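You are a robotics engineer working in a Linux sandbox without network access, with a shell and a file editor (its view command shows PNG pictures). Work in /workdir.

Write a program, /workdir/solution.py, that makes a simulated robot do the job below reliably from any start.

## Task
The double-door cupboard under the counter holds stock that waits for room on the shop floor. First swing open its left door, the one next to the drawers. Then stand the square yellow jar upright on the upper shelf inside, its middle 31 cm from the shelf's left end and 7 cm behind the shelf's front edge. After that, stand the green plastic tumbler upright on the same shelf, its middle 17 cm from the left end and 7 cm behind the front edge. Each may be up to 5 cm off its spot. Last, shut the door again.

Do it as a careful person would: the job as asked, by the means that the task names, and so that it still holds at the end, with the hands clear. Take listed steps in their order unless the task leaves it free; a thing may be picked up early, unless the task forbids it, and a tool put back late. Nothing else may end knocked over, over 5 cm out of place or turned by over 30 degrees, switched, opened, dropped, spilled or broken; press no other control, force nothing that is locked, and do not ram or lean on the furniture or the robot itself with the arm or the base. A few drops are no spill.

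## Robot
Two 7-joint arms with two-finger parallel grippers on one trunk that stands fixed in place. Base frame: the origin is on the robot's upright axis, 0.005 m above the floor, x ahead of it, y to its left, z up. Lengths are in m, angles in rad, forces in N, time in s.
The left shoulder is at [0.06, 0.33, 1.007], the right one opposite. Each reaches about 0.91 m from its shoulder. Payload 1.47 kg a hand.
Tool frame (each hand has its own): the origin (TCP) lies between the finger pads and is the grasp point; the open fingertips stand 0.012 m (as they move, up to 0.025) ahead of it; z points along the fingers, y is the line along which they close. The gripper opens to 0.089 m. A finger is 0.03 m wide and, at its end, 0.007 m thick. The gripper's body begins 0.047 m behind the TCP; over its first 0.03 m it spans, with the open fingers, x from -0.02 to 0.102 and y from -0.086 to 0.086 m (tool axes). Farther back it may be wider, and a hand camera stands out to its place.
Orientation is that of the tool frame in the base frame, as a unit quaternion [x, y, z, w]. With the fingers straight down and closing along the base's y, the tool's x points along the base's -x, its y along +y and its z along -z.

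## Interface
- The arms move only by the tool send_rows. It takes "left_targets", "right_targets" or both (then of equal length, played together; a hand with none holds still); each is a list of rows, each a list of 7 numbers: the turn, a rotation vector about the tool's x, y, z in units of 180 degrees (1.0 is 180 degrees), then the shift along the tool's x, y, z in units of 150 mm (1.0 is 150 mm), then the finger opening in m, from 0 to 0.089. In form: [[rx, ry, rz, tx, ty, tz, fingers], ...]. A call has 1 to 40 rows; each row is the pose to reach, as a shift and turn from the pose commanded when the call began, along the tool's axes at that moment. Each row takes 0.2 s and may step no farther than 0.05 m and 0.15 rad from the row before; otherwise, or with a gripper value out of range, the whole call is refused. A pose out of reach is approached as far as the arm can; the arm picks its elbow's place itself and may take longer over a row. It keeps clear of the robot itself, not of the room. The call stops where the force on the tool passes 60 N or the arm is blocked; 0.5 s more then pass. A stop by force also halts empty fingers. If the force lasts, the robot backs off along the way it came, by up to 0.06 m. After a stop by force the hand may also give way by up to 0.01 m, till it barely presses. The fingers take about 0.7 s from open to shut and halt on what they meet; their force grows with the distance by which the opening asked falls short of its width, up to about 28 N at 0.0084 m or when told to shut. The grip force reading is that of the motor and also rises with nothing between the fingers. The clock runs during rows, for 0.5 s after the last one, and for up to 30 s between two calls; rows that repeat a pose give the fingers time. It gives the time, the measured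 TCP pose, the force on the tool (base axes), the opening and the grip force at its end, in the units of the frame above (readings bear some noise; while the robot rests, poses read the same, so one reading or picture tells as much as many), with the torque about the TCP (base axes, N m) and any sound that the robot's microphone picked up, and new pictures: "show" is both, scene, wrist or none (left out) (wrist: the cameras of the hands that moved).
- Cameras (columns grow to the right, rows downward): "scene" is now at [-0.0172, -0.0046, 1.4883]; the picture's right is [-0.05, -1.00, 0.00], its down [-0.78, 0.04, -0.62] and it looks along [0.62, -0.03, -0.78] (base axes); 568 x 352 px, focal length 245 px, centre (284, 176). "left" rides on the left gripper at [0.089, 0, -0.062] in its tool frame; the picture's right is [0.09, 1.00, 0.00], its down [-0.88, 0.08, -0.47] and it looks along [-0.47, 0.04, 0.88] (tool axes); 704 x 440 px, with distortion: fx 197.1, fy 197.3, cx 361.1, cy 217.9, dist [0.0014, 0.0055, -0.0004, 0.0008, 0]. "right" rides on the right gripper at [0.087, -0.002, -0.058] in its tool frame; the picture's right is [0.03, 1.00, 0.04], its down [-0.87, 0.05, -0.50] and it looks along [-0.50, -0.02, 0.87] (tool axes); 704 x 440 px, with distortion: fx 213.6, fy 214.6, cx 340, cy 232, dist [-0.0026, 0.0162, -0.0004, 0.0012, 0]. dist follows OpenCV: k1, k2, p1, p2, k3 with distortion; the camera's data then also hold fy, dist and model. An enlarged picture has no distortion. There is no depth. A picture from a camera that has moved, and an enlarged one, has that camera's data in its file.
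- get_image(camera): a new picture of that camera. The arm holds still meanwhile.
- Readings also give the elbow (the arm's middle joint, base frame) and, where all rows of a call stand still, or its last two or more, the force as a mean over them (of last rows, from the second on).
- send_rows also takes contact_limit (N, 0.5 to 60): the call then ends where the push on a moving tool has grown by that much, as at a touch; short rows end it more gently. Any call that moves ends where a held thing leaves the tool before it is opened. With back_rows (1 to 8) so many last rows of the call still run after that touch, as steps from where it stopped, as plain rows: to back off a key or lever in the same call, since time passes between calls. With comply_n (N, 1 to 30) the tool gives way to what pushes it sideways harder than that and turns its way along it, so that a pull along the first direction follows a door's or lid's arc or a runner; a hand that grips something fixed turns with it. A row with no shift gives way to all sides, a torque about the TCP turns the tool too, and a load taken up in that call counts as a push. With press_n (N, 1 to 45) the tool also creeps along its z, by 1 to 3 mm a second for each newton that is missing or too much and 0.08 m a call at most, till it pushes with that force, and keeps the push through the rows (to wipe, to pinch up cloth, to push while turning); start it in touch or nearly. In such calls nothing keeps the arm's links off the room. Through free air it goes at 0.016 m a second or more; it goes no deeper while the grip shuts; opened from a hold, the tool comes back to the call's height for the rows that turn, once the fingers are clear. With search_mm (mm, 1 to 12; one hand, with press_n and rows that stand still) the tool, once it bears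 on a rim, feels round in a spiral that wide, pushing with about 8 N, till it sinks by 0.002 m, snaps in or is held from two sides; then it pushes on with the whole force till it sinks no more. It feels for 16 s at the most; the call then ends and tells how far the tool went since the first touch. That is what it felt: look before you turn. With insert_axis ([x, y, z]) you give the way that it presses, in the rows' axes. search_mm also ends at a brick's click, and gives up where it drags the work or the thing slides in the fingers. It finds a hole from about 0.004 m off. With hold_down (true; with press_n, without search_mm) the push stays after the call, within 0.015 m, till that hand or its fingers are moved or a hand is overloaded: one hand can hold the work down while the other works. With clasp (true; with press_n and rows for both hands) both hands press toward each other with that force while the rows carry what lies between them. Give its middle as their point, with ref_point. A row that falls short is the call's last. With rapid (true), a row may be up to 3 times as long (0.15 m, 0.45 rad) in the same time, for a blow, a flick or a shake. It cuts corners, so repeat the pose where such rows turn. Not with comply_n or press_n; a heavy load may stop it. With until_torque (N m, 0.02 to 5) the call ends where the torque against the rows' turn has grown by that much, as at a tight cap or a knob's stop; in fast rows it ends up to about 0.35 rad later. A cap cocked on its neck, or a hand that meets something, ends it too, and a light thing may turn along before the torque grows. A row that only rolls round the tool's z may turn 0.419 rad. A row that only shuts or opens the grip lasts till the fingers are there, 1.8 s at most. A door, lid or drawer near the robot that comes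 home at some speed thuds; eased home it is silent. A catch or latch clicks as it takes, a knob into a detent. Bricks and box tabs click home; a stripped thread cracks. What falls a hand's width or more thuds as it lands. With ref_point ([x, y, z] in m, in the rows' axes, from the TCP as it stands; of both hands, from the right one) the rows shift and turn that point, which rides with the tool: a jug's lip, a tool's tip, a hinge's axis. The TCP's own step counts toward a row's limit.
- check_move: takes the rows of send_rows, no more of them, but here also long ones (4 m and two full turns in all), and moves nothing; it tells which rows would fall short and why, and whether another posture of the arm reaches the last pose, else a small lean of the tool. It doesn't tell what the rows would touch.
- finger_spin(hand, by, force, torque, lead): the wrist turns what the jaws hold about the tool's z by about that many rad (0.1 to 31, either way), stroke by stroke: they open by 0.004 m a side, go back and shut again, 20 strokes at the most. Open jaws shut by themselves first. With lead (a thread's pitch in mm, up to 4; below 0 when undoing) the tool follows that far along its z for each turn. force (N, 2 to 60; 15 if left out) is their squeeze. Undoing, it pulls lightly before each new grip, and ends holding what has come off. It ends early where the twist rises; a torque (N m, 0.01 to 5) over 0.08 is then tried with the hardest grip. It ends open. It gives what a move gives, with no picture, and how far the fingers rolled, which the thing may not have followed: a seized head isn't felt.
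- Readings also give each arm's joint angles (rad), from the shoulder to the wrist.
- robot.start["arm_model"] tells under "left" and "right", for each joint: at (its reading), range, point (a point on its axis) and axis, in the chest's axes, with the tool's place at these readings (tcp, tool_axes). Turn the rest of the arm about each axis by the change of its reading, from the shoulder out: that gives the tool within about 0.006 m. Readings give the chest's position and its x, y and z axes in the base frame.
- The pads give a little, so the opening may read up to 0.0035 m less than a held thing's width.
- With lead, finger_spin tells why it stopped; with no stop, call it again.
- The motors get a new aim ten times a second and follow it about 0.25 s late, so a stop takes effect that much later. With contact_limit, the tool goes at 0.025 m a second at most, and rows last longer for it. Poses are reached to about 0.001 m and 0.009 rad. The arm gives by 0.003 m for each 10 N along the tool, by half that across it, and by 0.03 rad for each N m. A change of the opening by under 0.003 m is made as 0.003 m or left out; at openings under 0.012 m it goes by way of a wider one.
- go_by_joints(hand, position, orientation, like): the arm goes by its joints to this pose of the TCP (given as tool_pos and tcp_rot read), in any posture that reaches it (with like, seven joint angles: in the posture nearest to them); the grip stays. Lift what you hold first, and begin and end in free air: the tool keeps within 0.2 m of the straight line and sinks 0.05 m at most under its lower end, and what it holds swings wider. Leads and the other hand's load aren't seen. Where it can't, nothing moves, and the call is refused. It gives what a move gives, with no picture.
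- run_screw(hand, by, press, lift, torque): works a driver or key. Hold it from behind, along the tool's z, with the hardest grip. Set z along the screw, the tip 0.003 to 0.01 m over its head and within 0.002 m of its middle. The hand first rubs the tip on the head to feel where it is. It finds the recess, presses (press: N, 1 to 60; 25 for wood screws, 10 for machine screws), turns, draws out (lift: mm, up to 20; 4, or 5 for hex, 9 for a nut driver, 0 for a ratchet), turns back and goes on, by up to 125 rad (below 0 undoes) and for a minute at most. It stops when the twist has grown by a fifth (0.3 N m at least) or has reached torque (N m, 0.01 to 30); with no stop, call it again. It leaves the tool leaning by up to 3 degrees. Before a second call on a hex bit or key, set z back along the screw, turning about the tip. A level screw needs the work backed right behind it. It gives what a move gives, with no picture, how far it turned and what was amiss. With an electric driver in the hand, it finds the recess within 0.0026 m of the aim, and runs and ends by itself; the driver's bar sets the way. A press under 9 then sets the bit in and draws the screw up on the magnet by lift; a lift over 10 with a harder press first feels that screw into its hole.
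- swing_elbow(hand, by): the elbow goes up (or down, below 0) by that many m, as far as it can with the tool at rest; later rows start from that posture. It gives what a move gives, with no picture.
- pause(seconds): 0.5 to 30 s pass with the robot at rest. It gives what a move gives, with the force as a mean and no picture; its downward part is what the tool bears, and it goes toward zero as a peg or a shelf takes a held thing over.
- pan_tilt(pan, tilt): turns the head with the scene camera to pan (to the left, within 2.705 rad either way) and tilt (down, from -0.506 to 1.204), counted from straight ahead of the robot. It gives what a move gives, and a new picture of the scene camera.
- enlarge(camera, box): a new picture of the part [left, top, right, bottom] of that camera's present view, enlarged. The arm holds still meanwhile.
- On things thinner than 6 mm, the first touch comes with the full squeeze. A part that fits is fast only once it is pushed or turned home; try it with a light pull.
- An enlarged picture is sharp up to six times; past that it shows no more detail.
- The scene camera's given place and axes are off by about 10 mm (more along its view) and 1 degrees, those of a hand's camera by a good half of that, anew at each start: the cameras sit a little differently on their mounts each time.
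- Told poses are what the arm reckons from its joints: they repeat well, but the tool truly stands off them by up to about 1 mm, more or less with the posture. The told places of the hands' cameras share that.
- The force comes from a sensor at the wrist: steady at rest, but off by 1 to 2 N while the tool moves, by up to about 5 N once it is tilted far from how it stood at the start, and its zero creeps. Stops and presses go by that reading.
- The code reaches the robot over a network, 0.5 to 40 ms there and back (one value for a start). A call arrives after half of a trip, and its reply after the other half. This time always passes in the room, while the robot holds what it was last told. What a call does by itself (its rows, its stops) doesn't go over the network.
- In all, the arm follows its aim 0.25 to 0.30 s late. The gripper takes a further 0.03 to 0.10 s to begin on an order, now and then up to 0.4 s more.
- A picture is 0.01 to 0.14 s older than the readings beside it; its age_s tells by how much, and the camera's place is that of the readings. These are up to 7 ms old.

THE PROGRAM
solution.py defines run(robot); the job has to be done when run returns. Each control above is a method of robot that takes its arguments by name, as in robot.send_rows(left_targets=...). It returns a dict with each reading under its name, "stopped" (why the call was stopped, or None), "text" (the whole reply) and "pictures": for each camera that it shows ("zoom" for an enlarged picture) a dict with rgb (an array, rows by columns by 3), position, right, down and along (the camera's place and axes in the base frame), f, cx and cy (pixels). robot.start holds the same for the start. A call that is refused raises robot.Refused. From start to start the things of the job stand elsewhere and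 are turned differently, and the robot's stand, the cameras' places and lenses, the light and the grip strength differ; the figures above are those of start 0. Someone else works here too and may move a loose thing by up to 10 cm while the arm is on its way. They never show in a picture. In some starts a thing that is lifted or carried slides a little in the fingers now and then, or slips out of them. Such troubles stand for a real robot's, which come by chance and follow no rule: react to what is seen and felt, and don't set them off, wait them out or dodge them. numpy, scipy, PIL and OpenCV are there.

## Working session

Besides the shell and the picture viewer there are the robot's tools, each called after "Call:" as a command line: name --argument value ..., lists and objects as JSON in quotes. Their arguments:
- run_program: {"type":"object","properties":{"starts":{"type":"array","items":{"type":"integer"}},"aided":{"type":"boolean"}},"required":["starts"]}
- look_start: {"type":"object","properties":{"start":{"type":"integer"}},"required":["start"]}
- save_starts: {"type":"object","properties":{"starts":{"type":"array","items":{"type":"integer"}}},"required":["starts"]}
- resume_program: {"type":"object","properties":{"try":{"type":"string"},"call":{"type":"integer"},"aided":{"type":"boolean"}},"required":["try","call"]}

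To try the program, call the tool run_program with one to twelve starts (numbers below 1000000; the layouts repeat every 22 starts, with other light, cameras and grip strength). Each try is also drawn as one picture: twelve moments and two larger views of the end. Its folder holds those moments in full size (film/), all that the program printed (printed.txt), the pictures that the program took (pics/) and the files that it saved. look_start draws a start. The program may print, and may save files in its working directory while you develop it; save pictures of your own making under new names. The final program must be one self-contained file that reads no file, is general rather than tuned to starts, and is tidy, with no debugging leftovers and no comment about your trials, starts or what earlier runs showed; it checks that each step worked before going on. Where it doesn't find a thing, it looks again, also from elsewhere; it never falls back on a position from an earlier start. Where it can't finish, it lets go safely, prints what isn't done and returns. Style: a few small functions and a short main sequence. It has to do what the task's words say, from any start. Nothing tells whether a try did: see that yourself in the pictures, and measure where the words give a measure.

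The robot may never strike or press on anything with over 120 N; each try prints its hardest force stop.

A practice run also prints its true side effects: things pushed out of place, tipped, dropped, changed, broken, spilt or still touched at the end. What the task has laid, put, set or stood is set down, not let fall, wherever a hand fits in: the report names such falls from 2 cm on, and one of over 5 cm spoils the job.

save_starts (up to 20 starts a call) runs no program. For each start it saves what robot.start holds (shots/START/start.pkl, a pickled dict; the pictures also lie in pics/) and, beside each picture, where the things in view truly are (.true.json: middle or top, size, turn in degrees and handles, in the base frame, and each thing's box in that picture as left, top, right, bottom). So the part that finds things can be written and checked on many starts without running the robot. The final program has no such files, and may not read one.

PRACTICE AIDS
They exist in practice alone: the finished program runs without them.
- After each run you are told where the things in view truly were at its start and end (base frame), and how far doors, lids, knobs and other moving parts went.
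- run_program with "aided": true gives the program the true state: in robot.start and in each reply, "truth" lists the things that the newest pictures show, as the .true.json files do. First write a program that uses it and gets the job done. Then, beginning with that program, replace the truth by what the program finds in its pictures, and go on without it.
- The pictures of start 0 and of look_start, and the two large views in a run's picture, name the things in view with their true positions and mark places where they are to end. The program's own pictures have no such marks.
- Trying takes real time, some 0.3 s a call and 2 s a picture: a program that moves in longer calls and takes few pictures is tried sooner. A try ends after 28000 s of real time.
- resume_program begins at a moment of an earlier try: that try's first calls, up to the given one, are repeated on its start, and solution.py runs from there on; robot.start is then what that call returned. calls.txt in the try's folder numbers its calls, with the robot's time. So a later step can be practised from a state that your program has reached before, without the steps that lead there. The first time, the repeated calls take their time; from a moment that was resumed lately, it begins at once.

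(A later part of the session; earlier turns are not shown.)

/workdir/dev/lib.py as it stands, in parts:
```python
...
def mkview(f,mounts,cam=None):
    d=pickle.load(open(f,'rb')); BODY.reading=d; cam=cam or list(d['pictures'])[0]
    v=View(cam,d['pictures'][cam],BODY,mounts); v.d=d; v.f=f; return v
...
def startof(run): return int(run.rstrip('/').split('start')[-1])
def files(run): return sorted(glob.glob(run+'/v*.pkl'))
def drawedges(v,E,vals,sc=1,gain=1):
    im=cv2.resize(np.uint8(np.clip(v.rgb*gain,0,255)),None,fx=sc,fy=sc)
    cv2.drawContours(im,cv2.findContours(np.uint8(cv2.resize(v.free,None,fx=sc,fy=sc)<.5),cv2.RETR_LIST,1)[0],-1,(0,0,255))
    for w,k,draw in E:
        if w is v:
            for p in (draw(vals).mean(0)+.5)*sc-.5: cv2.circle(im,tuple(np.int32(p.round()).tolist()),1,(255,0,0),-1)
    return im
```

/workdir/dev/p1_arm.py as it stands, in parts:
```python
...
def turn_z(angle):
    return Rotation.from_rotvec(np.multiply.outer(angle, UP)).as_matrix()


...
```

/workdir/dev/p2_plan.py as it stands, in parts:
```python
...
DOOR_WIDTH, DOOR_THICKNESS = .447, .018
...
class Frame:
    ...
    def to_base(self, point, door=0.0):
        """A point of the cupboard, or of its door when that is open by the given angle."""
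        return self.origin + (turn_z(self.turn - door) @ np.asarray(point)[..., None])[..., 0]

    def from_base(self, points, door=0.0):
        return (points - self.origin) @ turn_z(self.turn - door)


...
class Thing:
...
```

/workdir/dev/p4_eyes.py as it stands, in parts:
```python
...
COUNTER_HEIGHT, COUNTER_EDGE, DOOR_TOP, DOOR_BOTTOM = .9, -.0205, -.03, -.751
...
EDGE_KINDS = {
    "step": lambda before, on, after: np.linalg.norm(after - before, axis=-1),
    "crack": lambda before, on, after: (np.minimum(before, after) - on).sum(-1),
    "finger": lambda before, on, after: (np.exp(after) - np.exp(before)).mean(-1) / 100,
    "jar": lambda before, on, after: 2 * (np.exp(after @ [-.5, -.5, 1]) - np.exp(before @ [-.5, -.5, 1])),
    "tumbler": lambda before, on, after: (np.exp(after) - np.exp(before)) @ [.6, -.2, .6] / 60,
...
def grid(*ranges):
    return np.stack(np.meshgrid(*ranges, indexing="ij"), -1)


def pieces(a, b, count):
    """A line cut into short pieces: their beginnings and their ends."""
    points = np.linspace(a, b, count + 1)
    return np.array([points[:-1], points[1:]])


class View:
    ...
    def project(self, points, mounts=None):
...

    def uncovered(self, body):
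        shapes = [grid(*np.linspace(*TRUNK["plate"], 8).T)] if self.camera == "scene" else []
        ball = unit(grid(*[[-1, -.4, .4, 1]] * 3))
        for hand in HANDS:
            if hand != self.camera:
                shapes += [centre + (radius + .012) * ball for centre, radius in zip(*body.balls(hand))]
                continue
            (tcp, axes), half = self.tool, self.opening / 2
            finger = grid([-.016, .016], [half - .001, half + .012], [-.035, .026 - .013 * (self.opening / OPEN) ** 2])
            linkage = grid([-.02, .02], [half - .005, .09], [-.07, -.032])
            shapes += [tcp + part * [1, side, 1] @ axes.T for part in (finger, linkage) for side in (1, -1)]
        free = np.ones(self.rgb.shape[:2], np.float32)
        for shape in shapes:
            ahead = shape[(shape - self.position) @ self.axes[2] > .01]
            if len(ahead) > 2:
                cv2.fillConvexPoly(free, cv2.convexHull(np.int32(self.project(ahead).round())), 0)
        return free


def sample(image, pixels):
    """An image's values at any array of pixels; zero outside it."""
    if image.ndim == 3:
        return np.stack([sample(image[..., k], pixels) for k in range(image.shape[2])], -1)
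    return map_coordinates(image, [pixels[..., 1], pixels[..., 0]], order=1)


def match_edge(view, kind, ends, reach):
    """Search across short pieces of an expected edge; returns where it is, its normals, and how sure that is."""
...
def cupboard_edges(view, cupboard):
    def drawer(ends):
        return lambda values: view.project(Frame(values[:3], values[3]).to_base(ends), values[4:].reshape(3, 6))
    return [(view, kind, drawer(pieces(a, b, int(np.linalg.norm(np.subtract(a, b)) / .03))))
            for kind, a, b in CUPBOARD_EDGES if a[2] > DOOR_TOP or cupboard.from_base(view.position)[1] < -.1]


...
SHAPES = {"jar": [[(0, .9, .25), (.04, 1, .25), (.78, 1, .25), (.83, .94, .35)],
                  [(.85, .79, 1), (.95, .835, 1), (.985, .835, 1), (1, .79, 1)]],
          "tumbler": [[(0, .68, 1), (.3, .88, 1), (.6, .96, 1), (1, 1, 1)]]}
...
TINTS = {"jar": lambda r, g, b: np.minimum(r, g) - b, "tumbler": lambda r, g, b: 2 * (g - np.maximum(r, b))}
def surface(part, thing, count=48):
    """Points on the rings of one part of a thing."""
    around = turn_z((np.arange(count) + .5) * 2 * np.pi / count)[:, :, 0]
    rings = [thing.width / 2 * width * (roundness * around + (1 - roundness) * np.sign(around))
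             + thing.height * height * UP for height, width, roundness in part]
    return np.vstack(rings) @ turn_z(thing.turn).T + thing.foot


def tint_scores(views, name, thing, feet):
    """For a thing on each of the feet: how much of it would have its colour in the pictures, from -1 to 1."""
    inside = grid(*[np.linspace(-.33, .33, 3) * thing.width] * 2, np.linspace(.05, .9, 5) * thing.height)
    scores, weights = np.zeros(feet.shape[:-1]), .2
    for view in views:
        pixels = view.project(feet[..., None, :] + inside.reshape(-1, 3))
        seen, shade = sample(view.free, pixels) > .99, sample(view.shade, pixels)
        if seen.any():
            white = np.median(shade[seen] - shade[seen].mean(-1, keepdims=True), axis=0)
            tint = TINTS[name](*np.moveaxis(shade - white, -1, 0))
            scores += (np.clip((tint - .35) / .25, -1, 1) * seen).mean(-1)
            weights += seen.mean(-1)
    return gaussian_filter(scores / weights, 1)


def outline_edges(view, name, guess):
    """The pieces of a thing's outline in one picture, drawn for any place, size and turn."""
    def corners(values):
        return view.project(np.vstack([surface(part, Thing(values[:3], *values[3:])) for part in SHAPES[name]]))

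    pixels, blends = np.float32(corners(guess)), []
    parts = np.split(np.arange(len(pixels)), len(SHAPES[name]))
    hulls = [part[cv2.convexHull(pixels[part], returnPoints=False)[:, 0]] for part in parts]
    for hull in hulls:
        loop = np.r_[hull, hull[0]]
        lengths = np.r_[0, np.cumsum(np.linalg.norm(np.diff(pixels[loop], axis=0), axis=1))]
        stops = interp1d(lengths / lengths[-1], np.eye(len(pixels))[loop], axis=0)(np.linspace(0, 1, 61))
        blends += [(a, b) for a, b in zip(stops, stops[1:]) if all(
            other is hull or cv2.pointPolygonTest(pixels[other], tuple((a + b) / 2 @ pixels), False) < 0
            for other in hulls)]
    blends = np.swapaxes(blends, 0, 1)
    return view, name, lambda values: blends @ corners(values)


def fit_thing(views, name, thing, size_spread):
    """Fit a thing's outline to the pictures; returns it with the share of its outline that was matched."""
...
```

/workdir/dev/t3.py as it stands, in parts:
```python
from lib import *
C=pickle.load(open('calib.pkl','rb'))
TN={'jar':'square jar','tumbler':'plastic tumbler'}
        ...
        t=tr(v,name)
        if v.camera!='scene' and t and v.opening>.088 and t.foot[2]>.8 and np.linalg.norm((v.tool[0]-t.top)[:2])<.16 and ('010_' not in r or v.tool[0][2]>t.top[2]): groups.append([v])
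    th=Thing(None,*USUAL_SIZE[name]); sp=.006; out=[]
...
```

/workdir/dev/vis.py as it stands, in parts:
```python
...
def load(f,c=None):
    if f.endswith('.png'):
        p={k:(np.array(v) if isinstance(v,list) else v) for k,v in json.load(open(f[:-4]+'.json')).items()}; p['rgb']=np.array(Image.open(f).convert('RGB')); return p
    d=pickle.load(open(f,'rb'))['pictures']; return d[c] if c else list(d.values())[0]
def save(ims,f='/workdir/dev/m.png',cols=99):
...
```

View /workdir/dev/m.png

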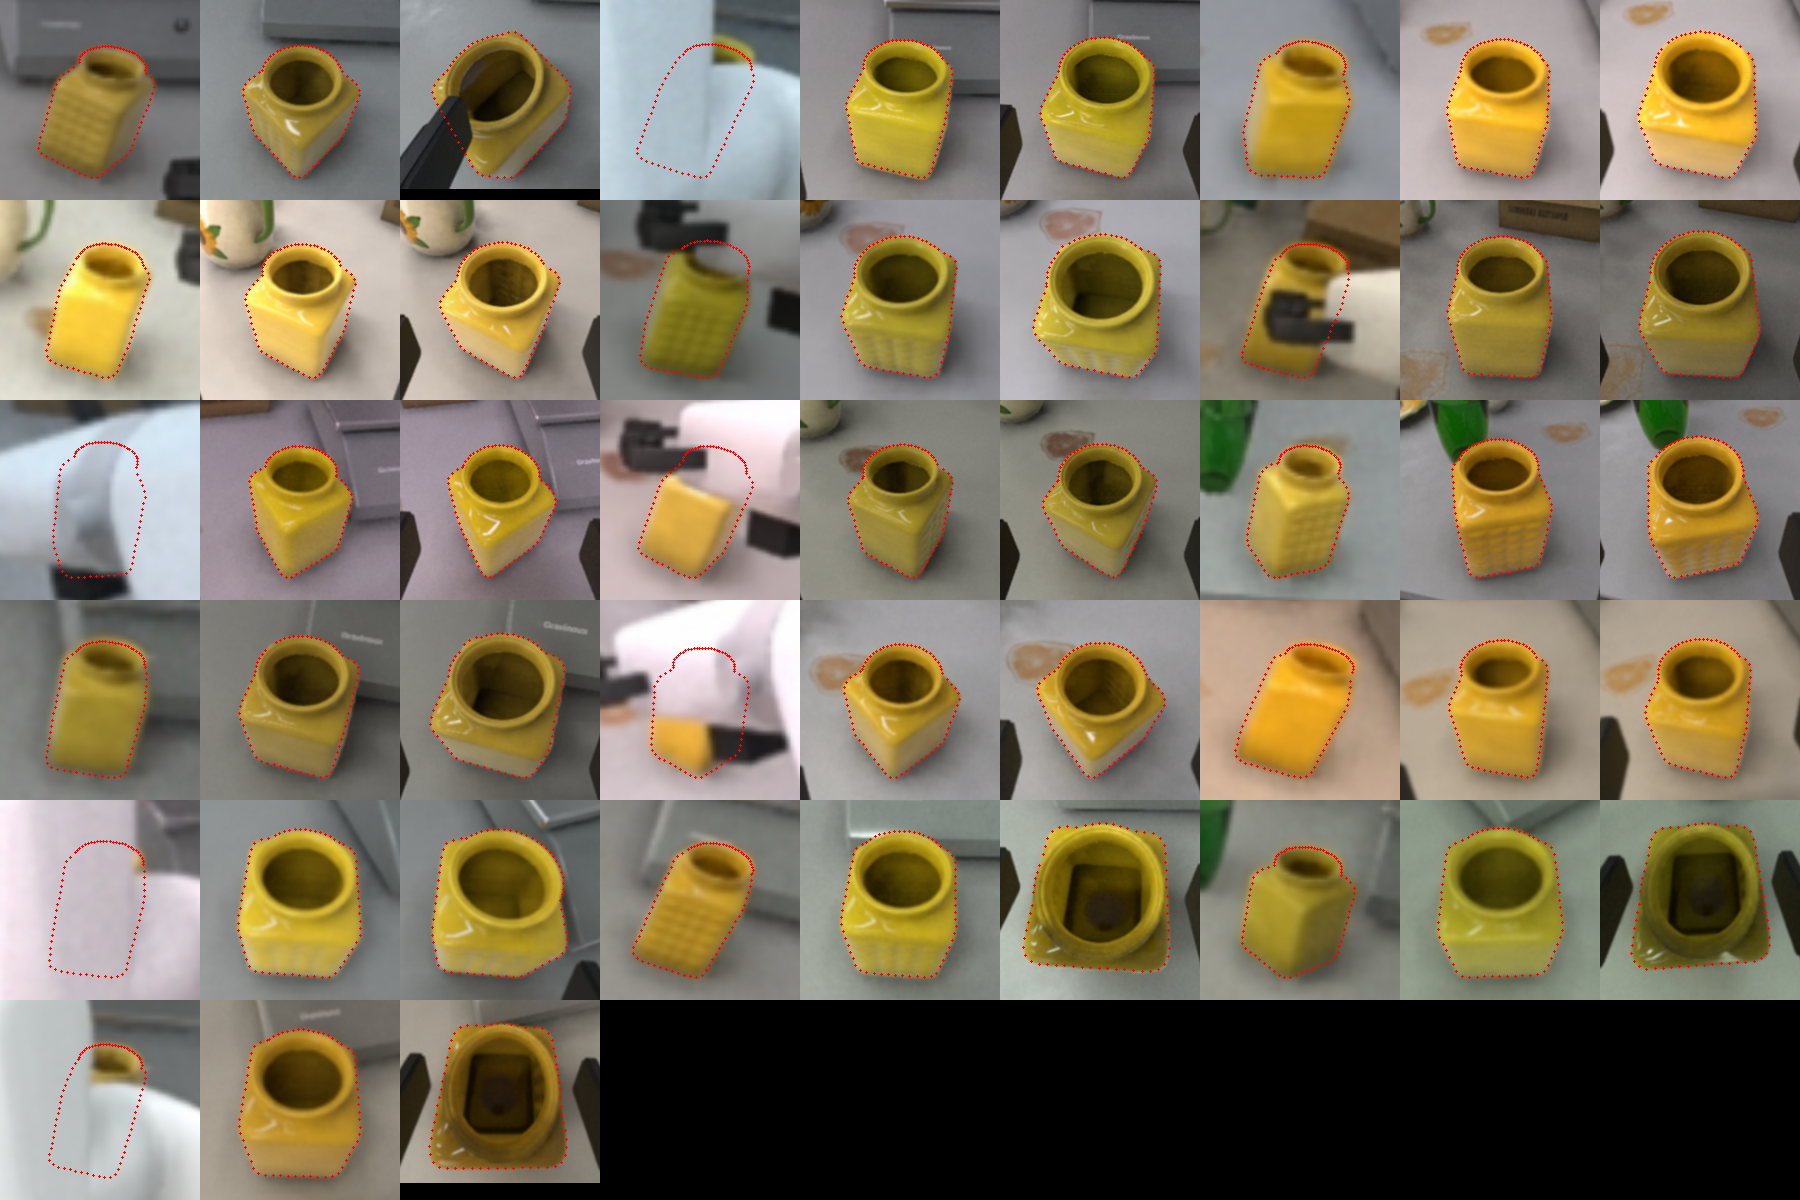

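```bash
cd /workdir/dev && python3 - <<'E'
s=open('p4_eyes.py').read()
s=s.replace('''    def uncovered(self, body):''','''    def shows(self, points):
        return sample(self.free, self.project(points)) > .99

    def uncovered(self, body):''')
s=s.replace("np.linalg.norm(np.diff(pixels[loop], axis=0), axis=1))]","np.linalg.norm(np.diff(pixels[loop], axis=0), axis=1) + .001)]")
open('p4_eyes.py','w').write(s)
s=open('t3.py').read()
s=s.replace("<.16 and","<.16 and abs((v.tool[0]-t.top)@v.tool[1][:,1])<.05 and")
open('t3.py','w').write(s)
E
python3 t3.py tumbler
```

```text
10 s0.7/-0.6 q0.99 [-0.8 -0. ] w-1.0 h-2.0 a0.0 | s0.4/0.0 q0.17 [49.9 -0.1] w-0.7 h-1.5 a0.0 | s0.6/0.0 q1.00 [-2.  -0.9] w-1.0 h-0.9 a0.0 0.1s
4 s0.5/0.0 q1.00 [-1.2 -0.3] w1.5 h0.4 a0.0 | s0.0/0.0 q0.00 [-145.7  589.7] w1.5 h0.4 a0.0 | s0.4/0.0 q0.29 [48.2 -4. ] w2.0 h1.1 a0.0 0.1s
0 s0.6/-0.8 q1.00 [ 0.5 -1.7] w0.7 h-1.4 a0.0 | s0.4/0.0 q0.25 [64.3  6.9] w0.7 h-1.3 a0.0 | s0.5/0.0 q0.95 [-0.2  0.1] w0.6 h-0.9 a0.0 0.1s
1 s0.6/-0.0 q1.00 [0.  0.6] w1.1 h-2.1 a0.0 0.4s
11 s0.7/0.0 q0.98 [-1.3  0.3] w-1.2 h1.0 a0.0 | s0.5/0.0 q0.30 [55.5 -4.6] w-1.3 h1.0 a0.0 | s0.6/0.0 q0.23 [27.4  6.1] w-1.3 h0.5 a0.0 0.1s
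2 s0.6/0.0 q0.98 [-0.  -0.1] w0.5 h-2.9 a0.0 | s0.4/0.0 q0.23 [ 43.  -10.5] w1.6 h-2.1 a0.0 | s0.5/0.0 q0.21 [24.1  5.2] w1.7 h-2.5 a0.0 0.1s
3 s0.5/0.0 q0.81 [-3.3 -0.3] w-2.5 h2.0 a0.0 | s0.0/0.0 q0.00 [-149.5  597.1] w-2.5 h2.0 a0.0 | s0.4/0.0 q0.42 [ 13. -10.] w-2.6 h1.9 a0.0 0.1s
5 s0.6/0.0 q1.00 [-1.2 -0.2] w-0.4 h-1.5 a0.0 | s0.4/0.0 q0.20 [65.4 -6.8] w-0.0 h-0.5 a0.0 | s0.5/0.0 q0.93 [-0.1 -0.4] w-0.3 h0.2 a0.0 0.1s
6 s0.5/-0.6 q0.92 [-0.9 -0.8] w-2.0 h-0.4 a0.0 | s0.4/0.0 q0.46 [54.5  4.8] w-2.1 h-0.5 a0.0 | s0.6/0.0 q1.00 [-2.4 -0.1] w-1.7 h1.3 a0.0 0.1s
7 s0.5/-0.6 q1.00 [-1.8  0.8] w2.5 h1.1 a0.0 0.4s
8 s0.7/0.0 q0.98 [-0.3  1.6] w-0.3 h-0.9 a0.0 0.4s
9 s0.6/-0.6 q0.99 [-0.1  0.4] w-0.5 h0.1 a0.0 | s0.4/0.0 q0.49 [17.8 -6.9] w-0.5 h0.6 a0.0 | s0.6/0.0 q0.93 [-0.5  0.5] w-0.9 h-0.2 a0.0 0.2s
12 s0.4/0.0 q1.00 [0.2 2.8] w2.8 h1.2 a0.0 0.3s
18 s0.6/-0.6 q1.00 [-0.  -0.9] w1.3 h-0.1 a0.0 0.4s
20 s0.4/-0.5 q0.90 [0.5 0.6] w-0.5 h-0.1 a0.0 0.4s
26 s0.4/0.0 q0.97 [ 0.8 -0.9] w1.5 h-2.8 a0.0 0.3s
```

View /workdir/dev/m.png

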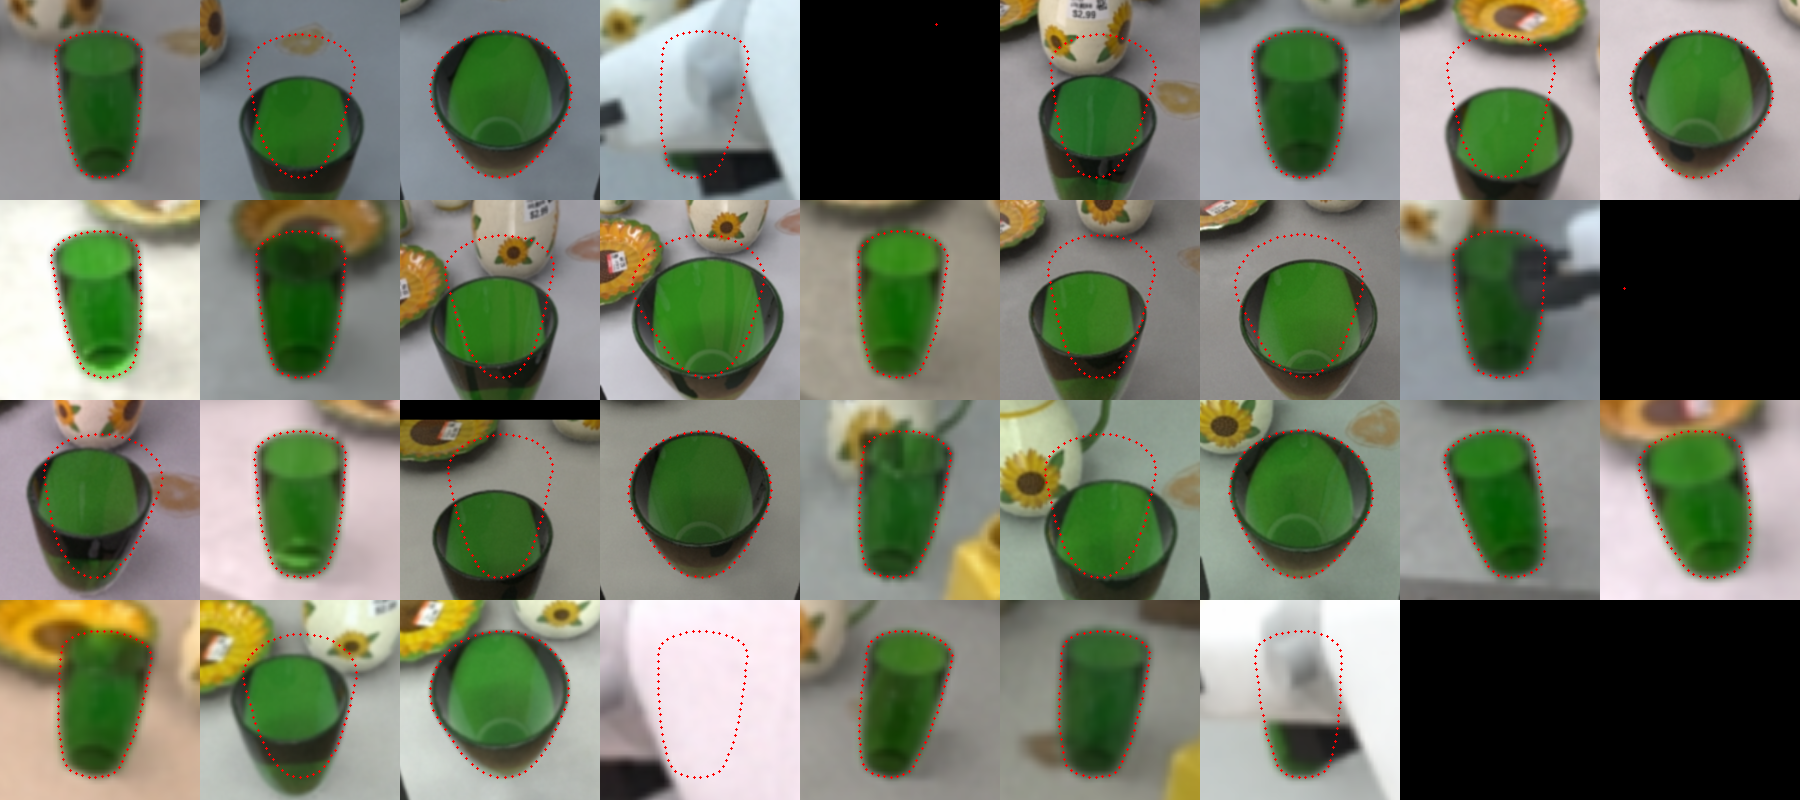

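```bash
cd /workdir/dev && python3 - <<'E'
s=open('p4_eyes.py').read()
i=s.index('def tint_scores'); j=s.index('def outline_edges')
s=s[:i]+'''def likeness(views, name, thing, feet):
    """How well the pictures show the thing's colour and a rough outline of it on each of the feet, from 0 to 1."""
    shape = np.vstack([surface(part, replace(thing, foot=0), 12) for part in SHAPES[name]])
    around = turn_z(np.arange(20) * np.pi / 10)[:, :2, 0]
    coloured, outlined, shown = 0, 0, 4
    for view in views:
        pixels = view.project(feet[..., None, :] + shape)
        outline = np.take_along_axis(pixels, (pixels @ around.T).argmax(-2)[..., None], -2)
        middle = pixels.mean(-2, keepdims=True)
        rings = middle + np.multiply.outer([.2, .5, .8, 1.25], outline - middle)
        shade, seen = sample(view.shade, rings), (sample(view.free, rings) > .99).all(0)
        if seen.any():
            shade -= np.median(shade[3, seen] - shade[3, seen].mean(-1, keepdims=True), axis=0)
        coloured += (np.clip(TINTS[name](*np.moveaxis(shade[:3], -1, 0)) * 2 - .2, 0, 1).mean(0) * seen).sum(-1)
        outlined += (np.clip(EDGE_KINDS[name](shade[2], None, shade[3]) * 2, 0, 1) * seen).sum(-1)
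        shown += seen.sum(-1)
    return gaussian_filter(np.sqrt(coloured / shown) * outlined / shown, .7)


'''+s[j:]
open('p4_eyes.py','w').write(s)
E
sed -i 's/tint_scores/likeness/' t3.py; python3 t3.py jar | sed 's/\] w[^|]*/]/g'; python3 t3.py tumbler
```

```text
10 s0.8/0.4 q0.98 [1.7 0.1]| s0.7/0.3 q0.99 [0.7 0. ]| s0.6/0.2 q0.96 [-0.8 -0. ]
4 s0.4/0.3 q0.25 [521.3 316.8]| s0.8/0.3 q0.90 [3.7 0.5]| s0.7/0.2 q1.00 [1.5 0.4]
0 s0.9/0.4 q0.97 [-0.2 -1.3]| s0.7/0.3 q1.00 [-0.2 -0.2]| s0.7/0.3 q1.00 [0.2 0.2]
1 s0.8/0.3 q0.91 [1.3 0.5]| s0.7/0.5 q0.82 [1.5 0.5]| s0.7/0.4 q0.79 [0.8 0.7]
11 s0.7/0.4 q0.94 [ 0.4 -0.6]| s0.7/0.5 q0.96 [ 0.9 -0.2]| s0.7/0.4 q1.00 [ 1.1 -0.3]
2 s0.8/0.4 q0.81 [-0.4 -0.3]| s0.7/0.2 q1.00 [0.3 0.5]| s0.7/0.2 q1.00 [-0.1  0.7]
3 s0.7/0.6 q1.00 [-0.6 -0.8]| s0.7/0.3 q0.99 [ 0.5 -0.6]| s0.7/0.2 q0.97 [-0.4 -0.4]
5 s0.6/0.3 q0.92 [ 0.1 -1.2]| s0.7/0.4 q0.99 [2.1 0. ]| s0.7/0.4 q0.96 [ 0.7 -0.3]
6 s0.8/0.4 q0.87 [-0.3 -1.3]| s0.7/0.4 q0.89 [-0.2 -0.4]| s0.7/0.4 q0.89 [ 0.8 -0.9]
7 s0.9/0.5 q0.97 [ 0.5 -0.5]| s0.7/0.4 q1.00 [-0.2 -0.2]| s0.7/0.2 q1.00 [-0.2  0.4]
8 s0.7/0.4 q0.85 [-3.4  3.5]| s0.7/0.6 q1.01 [-0.6 -0. ]| s0.7/0.5 q0.82 [-0.1  0.2]
9 s0.9/0.4 q0.99 [ 2.3 -1.2]| s0.7/0.4 q1.01 [2.1 0.3]| s0.7/0.4 q1.00 [0.9 0. ]
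12 s0.6/0.4 q0.98 [0.5 1.5]| s0.7/0.3 q1.00 [-0.3 -1.3]| s0.7/0.2 q1.00 [-0.4  0.6]
18 s0.9/0.4 q0.96 [ 0.7 -1.1]| s0.7/0.4 q1.00 [1.7 0.8]| s0.7/0.1 q0.98 [0.7 0.6]
20 s0.8/0.4 q0.96 [1.2 0.1]| s0.7/0.1 q1.00 [-0.6 -0.3]| s0.7/0.1 q0.98 [-0.7 -0.1]
26 s0.7/0.3 q0.97 [ 1. -2.]| s0.7/0.1 q1.00 [ 1.7 -0.1]| s0.6/0.1 q1.00 [0.9 0.2]
10 s0.9/0.2 q0.99 [-0.7 -0.1] w-0.9 h-2.0 a0.0 | s0.6/0.1 q1.00 [-1.  -0.2] w-0.9 h-2.0 a0.0 | s0.7/0.1 q1.00 [-2.  -0.9] w-1.0 h-0.8 a0.0 0.2s
4 s0.7/0.1 q1.00 [-1.5 -0.4] w0.8 h0.6 a0.0 | s0.0/0.0 q0.00 [-145.7  589.7] w0.8 h0.5 a0.0 | s0.6/0.1 q0.98 [ 0.1 -0.7] w0.6 h-0.3 a0.0 0.2s
0 s0.9/0.1 q1.00 [ 0.4 -1.6] w0.1 h-1.3 a0.0 | s0.6/0.2 q1.00 [ 0.4 -0. ] w-0.2 h-1.1 a0.0 | s0.6/0.1 q0.97 [-0.7  0.1] w-0.0 h-0.1 a0.0 0.2s
1 s0.9/0.1 q0.99 [-0.1  0.5] w0.8 h-2.0 a0.0 0.5s
11 s0.9/0.2 q0.98 [-1.5  0.3] w-1.5 h1.1 a0.0 | s0.6/0.2 q0.98 [-0.9  0.6] w-0.7 h1.7 a0.0 | s0.6/0.2 q0.98 [-0.9  0.7] w-0.9 h2.5 a0.0 0.2s
2 s0.8/0.1 q0.98 [ 0.  -0.1] w0.4 h-2.9 a0.0 | s0.6/0.1 q0.98 [ 1.  -0.5] w0.6 h-2.4 a0.0 | s0.6/0.1 q0.87 [ 0.  -0.4] w0.7 h-1.9 a0.0 0.2s
3 s0.7/0.1 q0.82 [-3.1 -0.3] w-2.4 h1.9 a0.0 | s0.0/0.0 q0.00 [-149.5  597.1] w-2.4 h1.9 a0.0 | s0.6/0.1 q0.98 [-2.5 -1. ] w-2.3 h1.3 a0.0 0.2s
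5 s0.8/0.2 q1.00 [-1.3 -0.2] w-0.7 h-1.5 a0.0 | s0.6/0.2 q0.97 [ 1.1 -0.5] w-0.6 h-1.2 a0.0 | s0.6/0.2 q0.88 [ 0.6 -0.4] w-0.7 h-0.6 a0.0 0.2s
6 s0.8/0.1 q0.91 [-0.9 -0.8] w-2.0 h-0.4 a0.0 | s0.6/0.2 q1.00 [-2.  -1.2] w-1.5 h0.5 a0.0 | s0.6/0.2 q1.00 [-2.5 -0.1] w-1.6 h1.6 a0.0 0.2s
7 s0.8/0.1 q1.00 [-1.7  0.8] w2.5 h1.1 a0.0 0.5s
8 s0.9/0.2 q0.98 [-0.3  1.6] w-0.3 h-0.9 a0.0 0.5s
9 s0.9/0.2 q1.00 [0.1 0.5] w-0.3 h0.1 a0.0 | s0.6/0.2 q1.00 [-1.3  0.5] w-0.3 h-0.8 a0.0 | s0.6/0.2 q0.93 [-0.   0.6] w-0.2 h-0.9 a0.0 0.2s
12 s0.7/0.2 q1.00 [-0.1  3. ] w3.7 h1.5 a0.0 0.5s
18 s0.8/0.1 q1.00 [-0.  -0.9] w1.3 h-0.1 a0.0 0.5s
20 s0.7/0.2 q0.91 [0.9 0.7] w0.0 h-0.4 a0.0 0.5s
26 s0.7/0.1 q0.95 [ 0.7 -0.8] w1.7 h-2.7 a0.0 0.5s
```

View /workdir/dev/m.png

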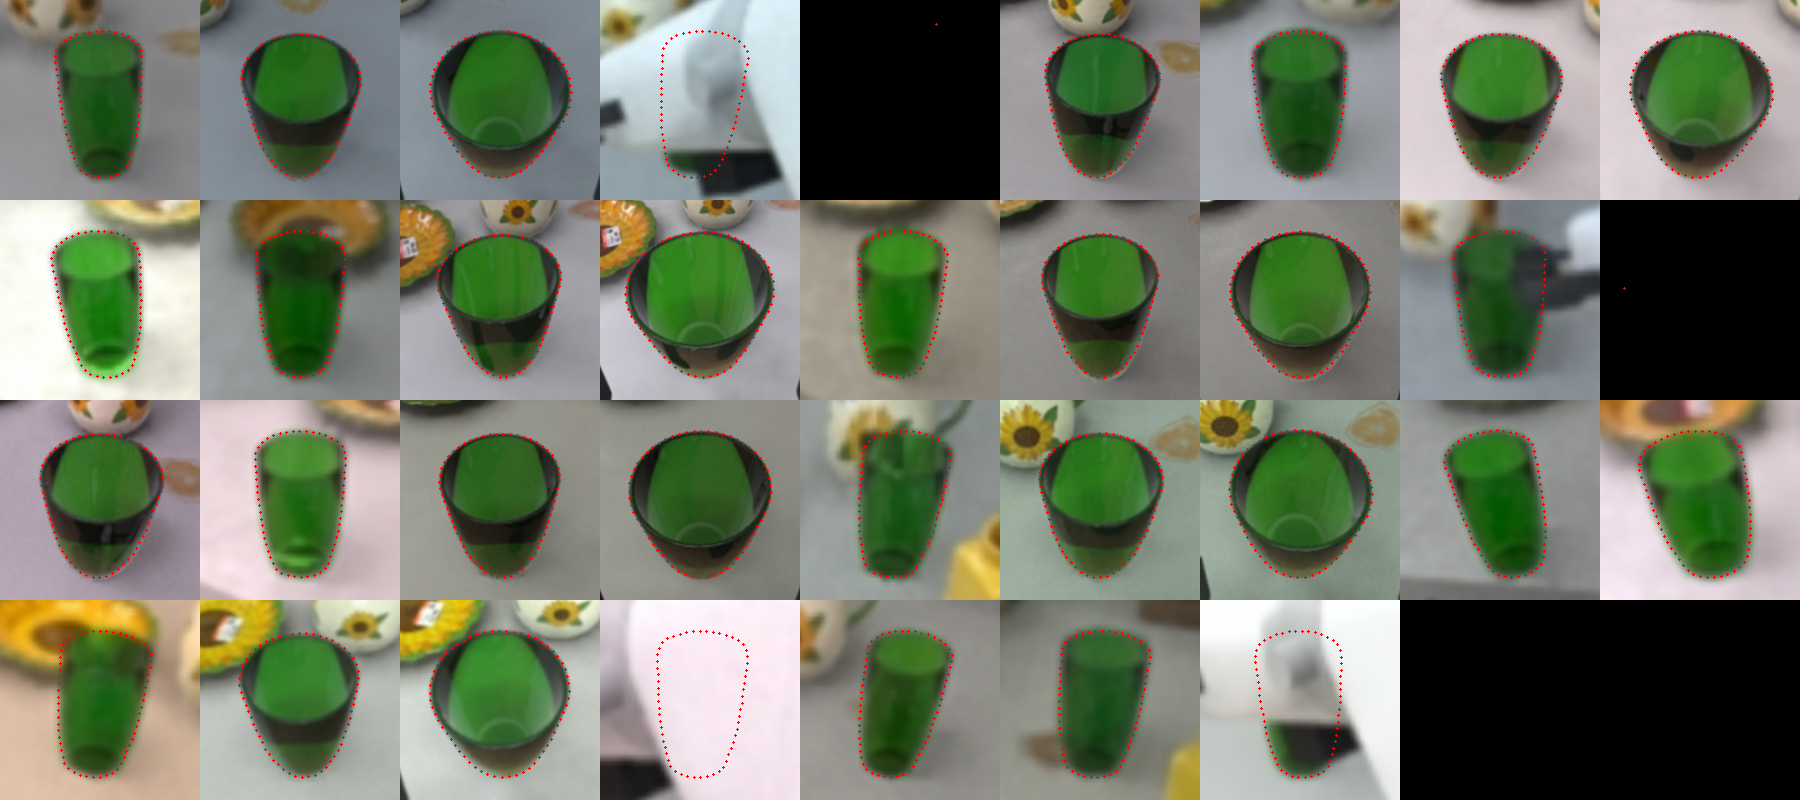

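```bash
cd /workdir/dev && cat >> lib.py <<'E'
TN={'jar':'square jar','tumbler':'plastic tumbler'}
def tr(v,name):
    t=[t for t in v.d['truth'] if t['name']==TN[name]]
    return t and Thing(np.r_[t[0]['centre'][:2],t[0]['foot_top_z'][0]],t[0]['size'][0],t[0]['size'][2],np.radians(t[0]['yaw']))
def crop(v,name,th,gain=1,z=1.3):
    vals=np.r_[th.foot,th.width,th.height,th.turn]; E=outline_edges(v,name,vals); p=E[2](vals).mean(0); c=p.mean(0); R=np.abs(p-c).max()*z+1
    M=np.array([[100/R,0,100-c[0]*100/R],[0,100/R,100-c[1]*100/R]]); im=cv2.warpAffine(np.uint8(np.clip(v.rgb*gain,0,255)),M,(200,200))
    for a in p@M[:,:2]+M[:,2]: cv2.circle(im,tuple(np.int32(a.round()).tolist()),1,(255,0,0),-1)
    return im
E
cat > t4.py <<'E'
from lib import *
C=pickle.load(open('calib.pkl','rb'))
ims=[]
for r,x in C.items():
    m=x[4:].reshape(3,6); cup=Frame(x[:3],x[3]); fs=files(r)
    feet=cup.to_base(grid(np.arange(0.05,.45,.008),np.arange(0.03,.25,.008),[-.38])[:,:,0]); out=[]
    for v in [mkview(f,m) for f in fs[6:] if 'scene' not in f]:
        if v.opening<.088: continue
        for name in TN:
            t=tr(v,name)
            if not t or t.foot[2]>.8: continue
            S=likeness([v],name,t,feet); k=np.unravel_index(S.argmax(),S.shape)
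            th,q=fit_thing([v],name,replace(t,foot=feet[k]),.001); ims.append(crop(v,name,th,2,1.6))
            out.append('%s s%.2f q%.2f %s'%(name[0],S[k],q,np.int32((th.foot-t.foot)*1000)))
    if out: print(startof(r),' | '.join(out))
save(ims,cols=9)
E
python3 t4.py
```

```text
10 j s0.66 q0.59 [ 0  0 -1] | j s0.27 q0.40 [110  33  -1] | j s0.23 q0.30 [121  55  -1] | j s0.17 q0.40 [ 61 174  -1] | j s0.64 q0.92 [ 1 -1 -1] | t s0.41 q0.98 [ 0  0 -1]
4 j s0.72 q1.00 [ 1 -1 -1] | j s0.14 q0.41 [179 -54  -1] | j s0.17 q0.29 [180  -8  -1] | j s0.06 q0.39 [  77 -136   -1] | j s0.72 q0.94 [-1 -2 -1] | t s0.45 q0.97 [ 0 -1 -1]
0 j s0.70 q0.95 [2 0 0] | j s0.17 q0.34 [119 259   0] | j s0.17 q0.29 [181 218   0] | j s0.04 q0.30 [179 251   0] | j s0.52 q0.74 [ 0 -2  0] | t s0.52 q0.98 [0 0 0]
11 j s0.72 q1.01 [ 2 -1  0] | j s0.27 q0.45 [250  34   0] | j s0.18 q0.30 [174  84   0] | j s0.09 q0.32 [130 -44   0] | j s0.69 q0.89 [ 0 -1  0] | t s0.51 q0.90 [0 0 0]
2 j s0.67 q0.91 [0 0 0] | j s0.31 q0.39 [219  29   0] | j s0.26 q0.27 [215  33   0] | j s0.19 q0.39 [215 122   0] | j s0.57 q0.82 [-1 -2  0] | t s0.39 q0.88 [0 0 0]
3 j s0.70 q0.88 [0 0 0] | j s0.06 q0.23 [200  13   0] | j s0.16 q0.33 [164 -47   0] | j s0.12 q0.29 [221  36   0] | j s0.68 q0.89 [ 0 -1  0] | t s0.60 q0.98 [-1  0  0]
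5 j s0.68 q0.74 [ 2 -1 -1] | j s0.19 q0.36 [296 120  -1] | j s0.12 q0.26 [224  64  -1] | j s0.10 q0.30 [172  88  -1] | j s0.57 q0.38 [-23 -36  -1] | t s0.39 q0.92 [ 0  0 -1]
6 j s0.72 q0.97 [2 0 0] | j s0.00 q0.00 [132 103   0] | j s0.07 q0.26 [118 151   0] | j s0.07 q0.29 [111 239   0] | j s0.64 q0.79 [0 0 0] | t s0.51 q0.97 [-1  0  0]
9 j s0.71 q0.96 [ 2  0 -1] | j s0.00 q0.26 [171 240  -1] | j s0.04 q0.28 [150 252  -1] | j s0.04 q0.29 [134 181  -1] | j s0.63 q0.76 [ 2 -1 -1] | t s0.48 q0.98 [ 0  0 -1]
```

View /workdir/dev/m.png

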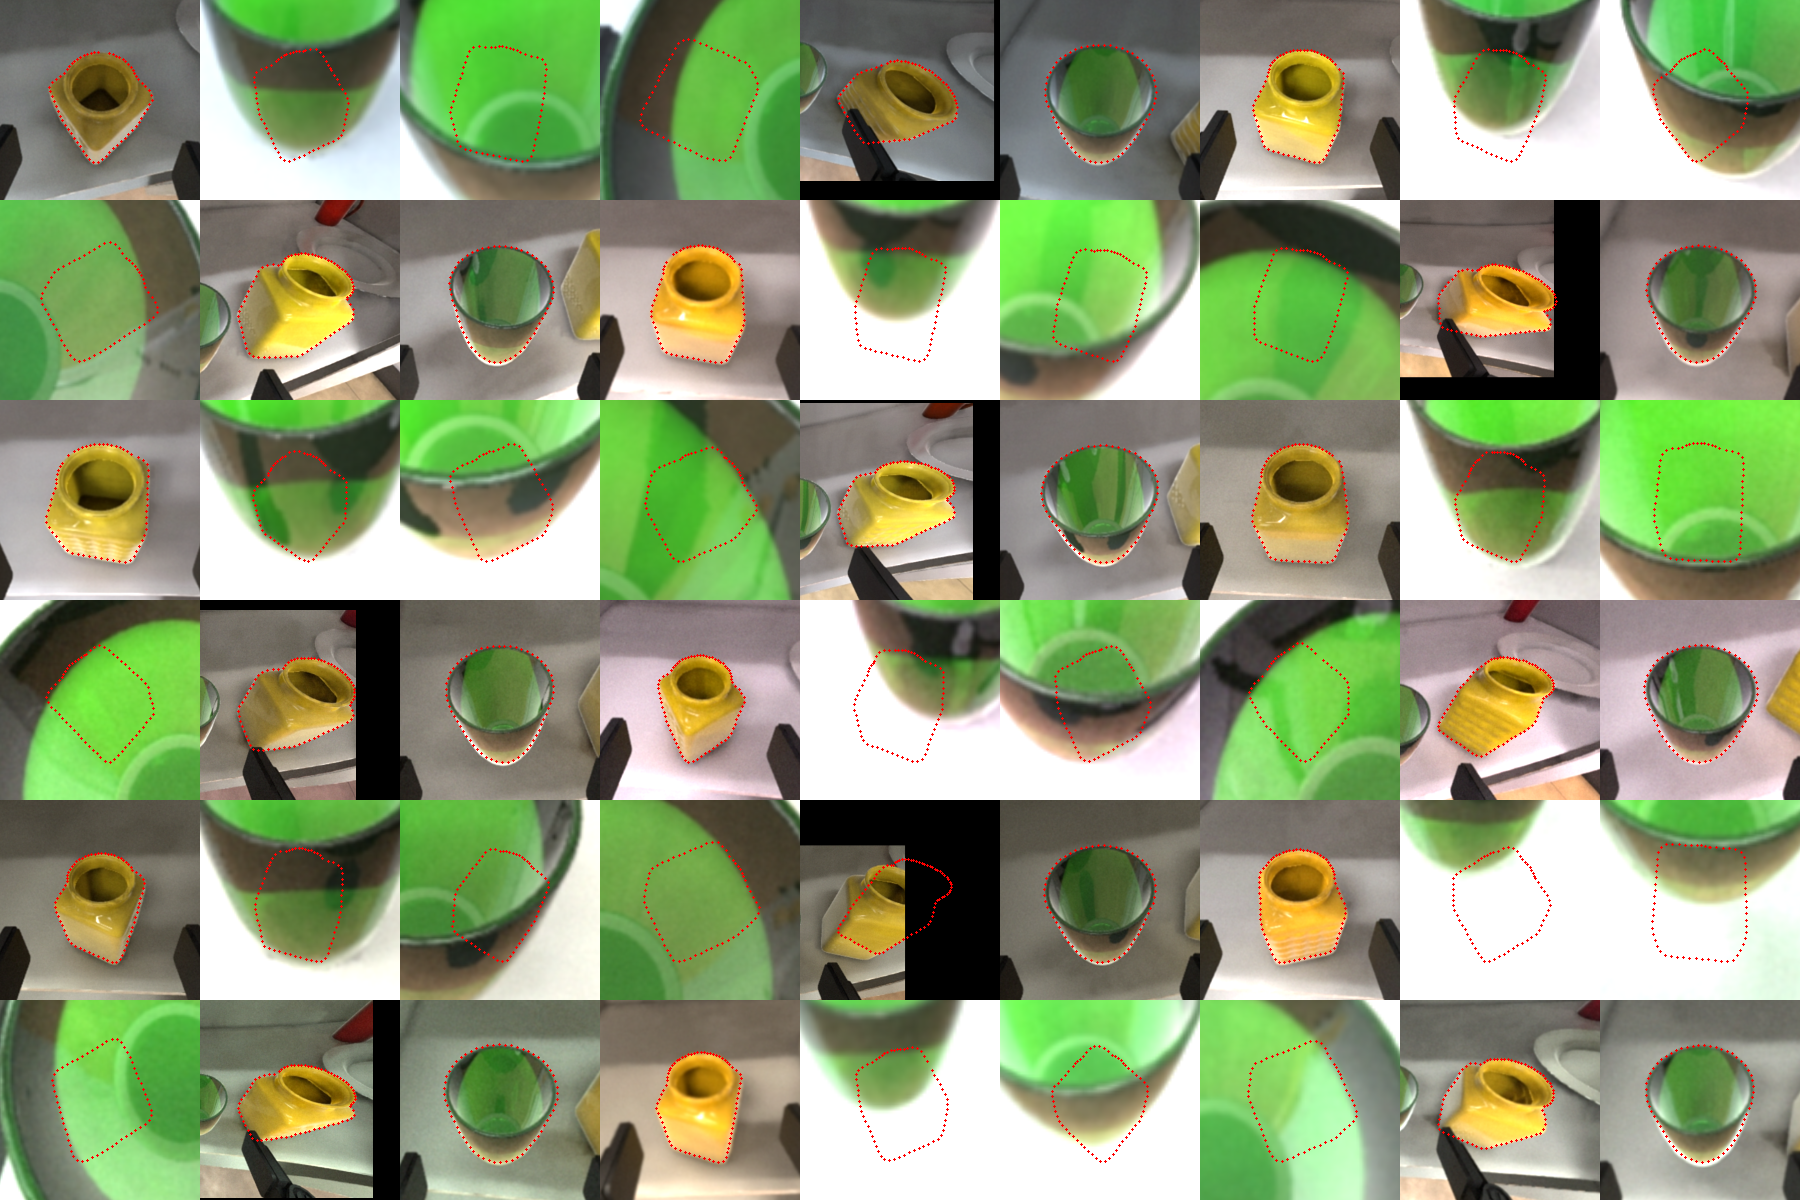

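```bash
cd /workdir/dev && cat >> p4_eyes.py <<'E'


def door_edges(view, cupboard, angle):
    """The outline of the open door in one picture: its upper, free and lower edge."""
    near = DOOR_THICKNESS * (cupboard.from_base(view.position, angle)[1] > 0)
    far = DOOR_THICKNESS - near
    ends = np.hstack([pieces((.06, far, DOOR_TOP), (DOOR_WIDTH, far, DOOR_TOP), 15),
                      pieces((DOOR_WIDTH, far, DOOR_TOP), (DOOR_WIDTH, far, DOOR_BOTTOM), 20),
                      pieces((DOOR_WIDTH, near, DOOR_BOTTOM), (.06, near, DOOR_BOTTOM), 15)])
    return view, "step", lambda values: view.project(cupboard.to_base(ends, values[0]))
E
cat > t5.py <<'E'
from lib import *
C=pickle.load(open('calib.pkl','rb'))
ims=[]
A=np.radians(np.arange(0,115,.5))
for r,x in C.items():
    if '010_' in r: continue
    m=x[4:].reshape(3,6); cup=Frame(x[:3],x[3]); fs=files(r); out=[]; last=0
    for v in [mkview(f,m) for f in fs[6:] if 'scene' in f]:
        now=[t for t in v.d['truth'] if 'left d' in t['name']][0]['now']
        if abs(now-last)<1: continue
        last=now; S=[]; t0=time.time()
        for a in A:
            e=door_edges(v,cup,a)[2]([a]); f,n,sure=match_edge(v,'step',e,2)
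            S.append(sure@np.exp(-.5*(np.linalg.norm(f-e.mean(0),axis=1)/1.)**2))
        S=np.array(S); S2=np.where(A>.12,S,0); k=S2.argmax()
        e=cupboard_edges(v,cup)[-1][2](x); f,n,sure=match_edge(v,'crack',e,2)
        out.append('%.0f: %.1f s%.0f/%.0f z%.0f c%.0f'%(now,np.degrees(A[k]),S[k],S2[np.abs(A-A[k])>.1].max(),S[0],sure.sum()))
        if now>1 and len(ims)<9: ims.append(drawedges(v,[door_edges(v,cup,np.radians(now))],[np.radians(now)]))
    print(startof(r),' | '.join(out),'%.1fs'%(time.time()-t0))
save(ims,cols=3)
E
python3 t5.py
```

```text
10 72: 71.5 s36/21 z31 c3 | 94: 94.0 s32/21 z33 c3 | 34: 35.0 s42/15 z24 c2 | -0: 7.0 s29/18 z44 c21 0.2s
4 72: 72.5 s36/25 z29 c3 | 95: 96.0 s40/27 z30 c1 | -0: 8.5 s26/14 z32 c21 0.2s
0 56: 56.5 s32/13 z17 c4 | 76: 76.0 s25/17 z24 c2 | -0: 7.0 s13/12 z30 c20 0.2s
1 40: 41.5 s30/15 z28 c1 | 95: 94.0 s43/18 z29 c3 0.2s
11 90: 89.5 s32/19 z31 c2 | -0: 7.0 s28/16 z28 c21 0.2s
2 90: 90.0 s44/18 z24 c5 | -0: 7.0 s16/15 z35 c21 0.2s
3 90: 87.0 s29/24 z32 c4 | -0: 7.0 s31/15 z32 c21 0.2s
5 90: 89.5 s30/15 z30 c5 | -0: 7.0 s22/16 z31 c21 0.2s
6 54: 54.5 s37/13 z26 c3 | 94: 94.0 s27/21 z28 c3 | -0: 7.5 s16/13 z31 c21 0.2s
7 41: 40.5 s34/28 z29 c4 | 94: 7.0 s28/24 z33 c2 0.2s
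8 90: 87.0 s29/20 z31 c0 0.2s
9 72: 71.5 s34/17 z23 c2 | 94: 93.5 s25/13 z24 c1 | -0: 7.0 s17/13 z25 c21 0.2s
```

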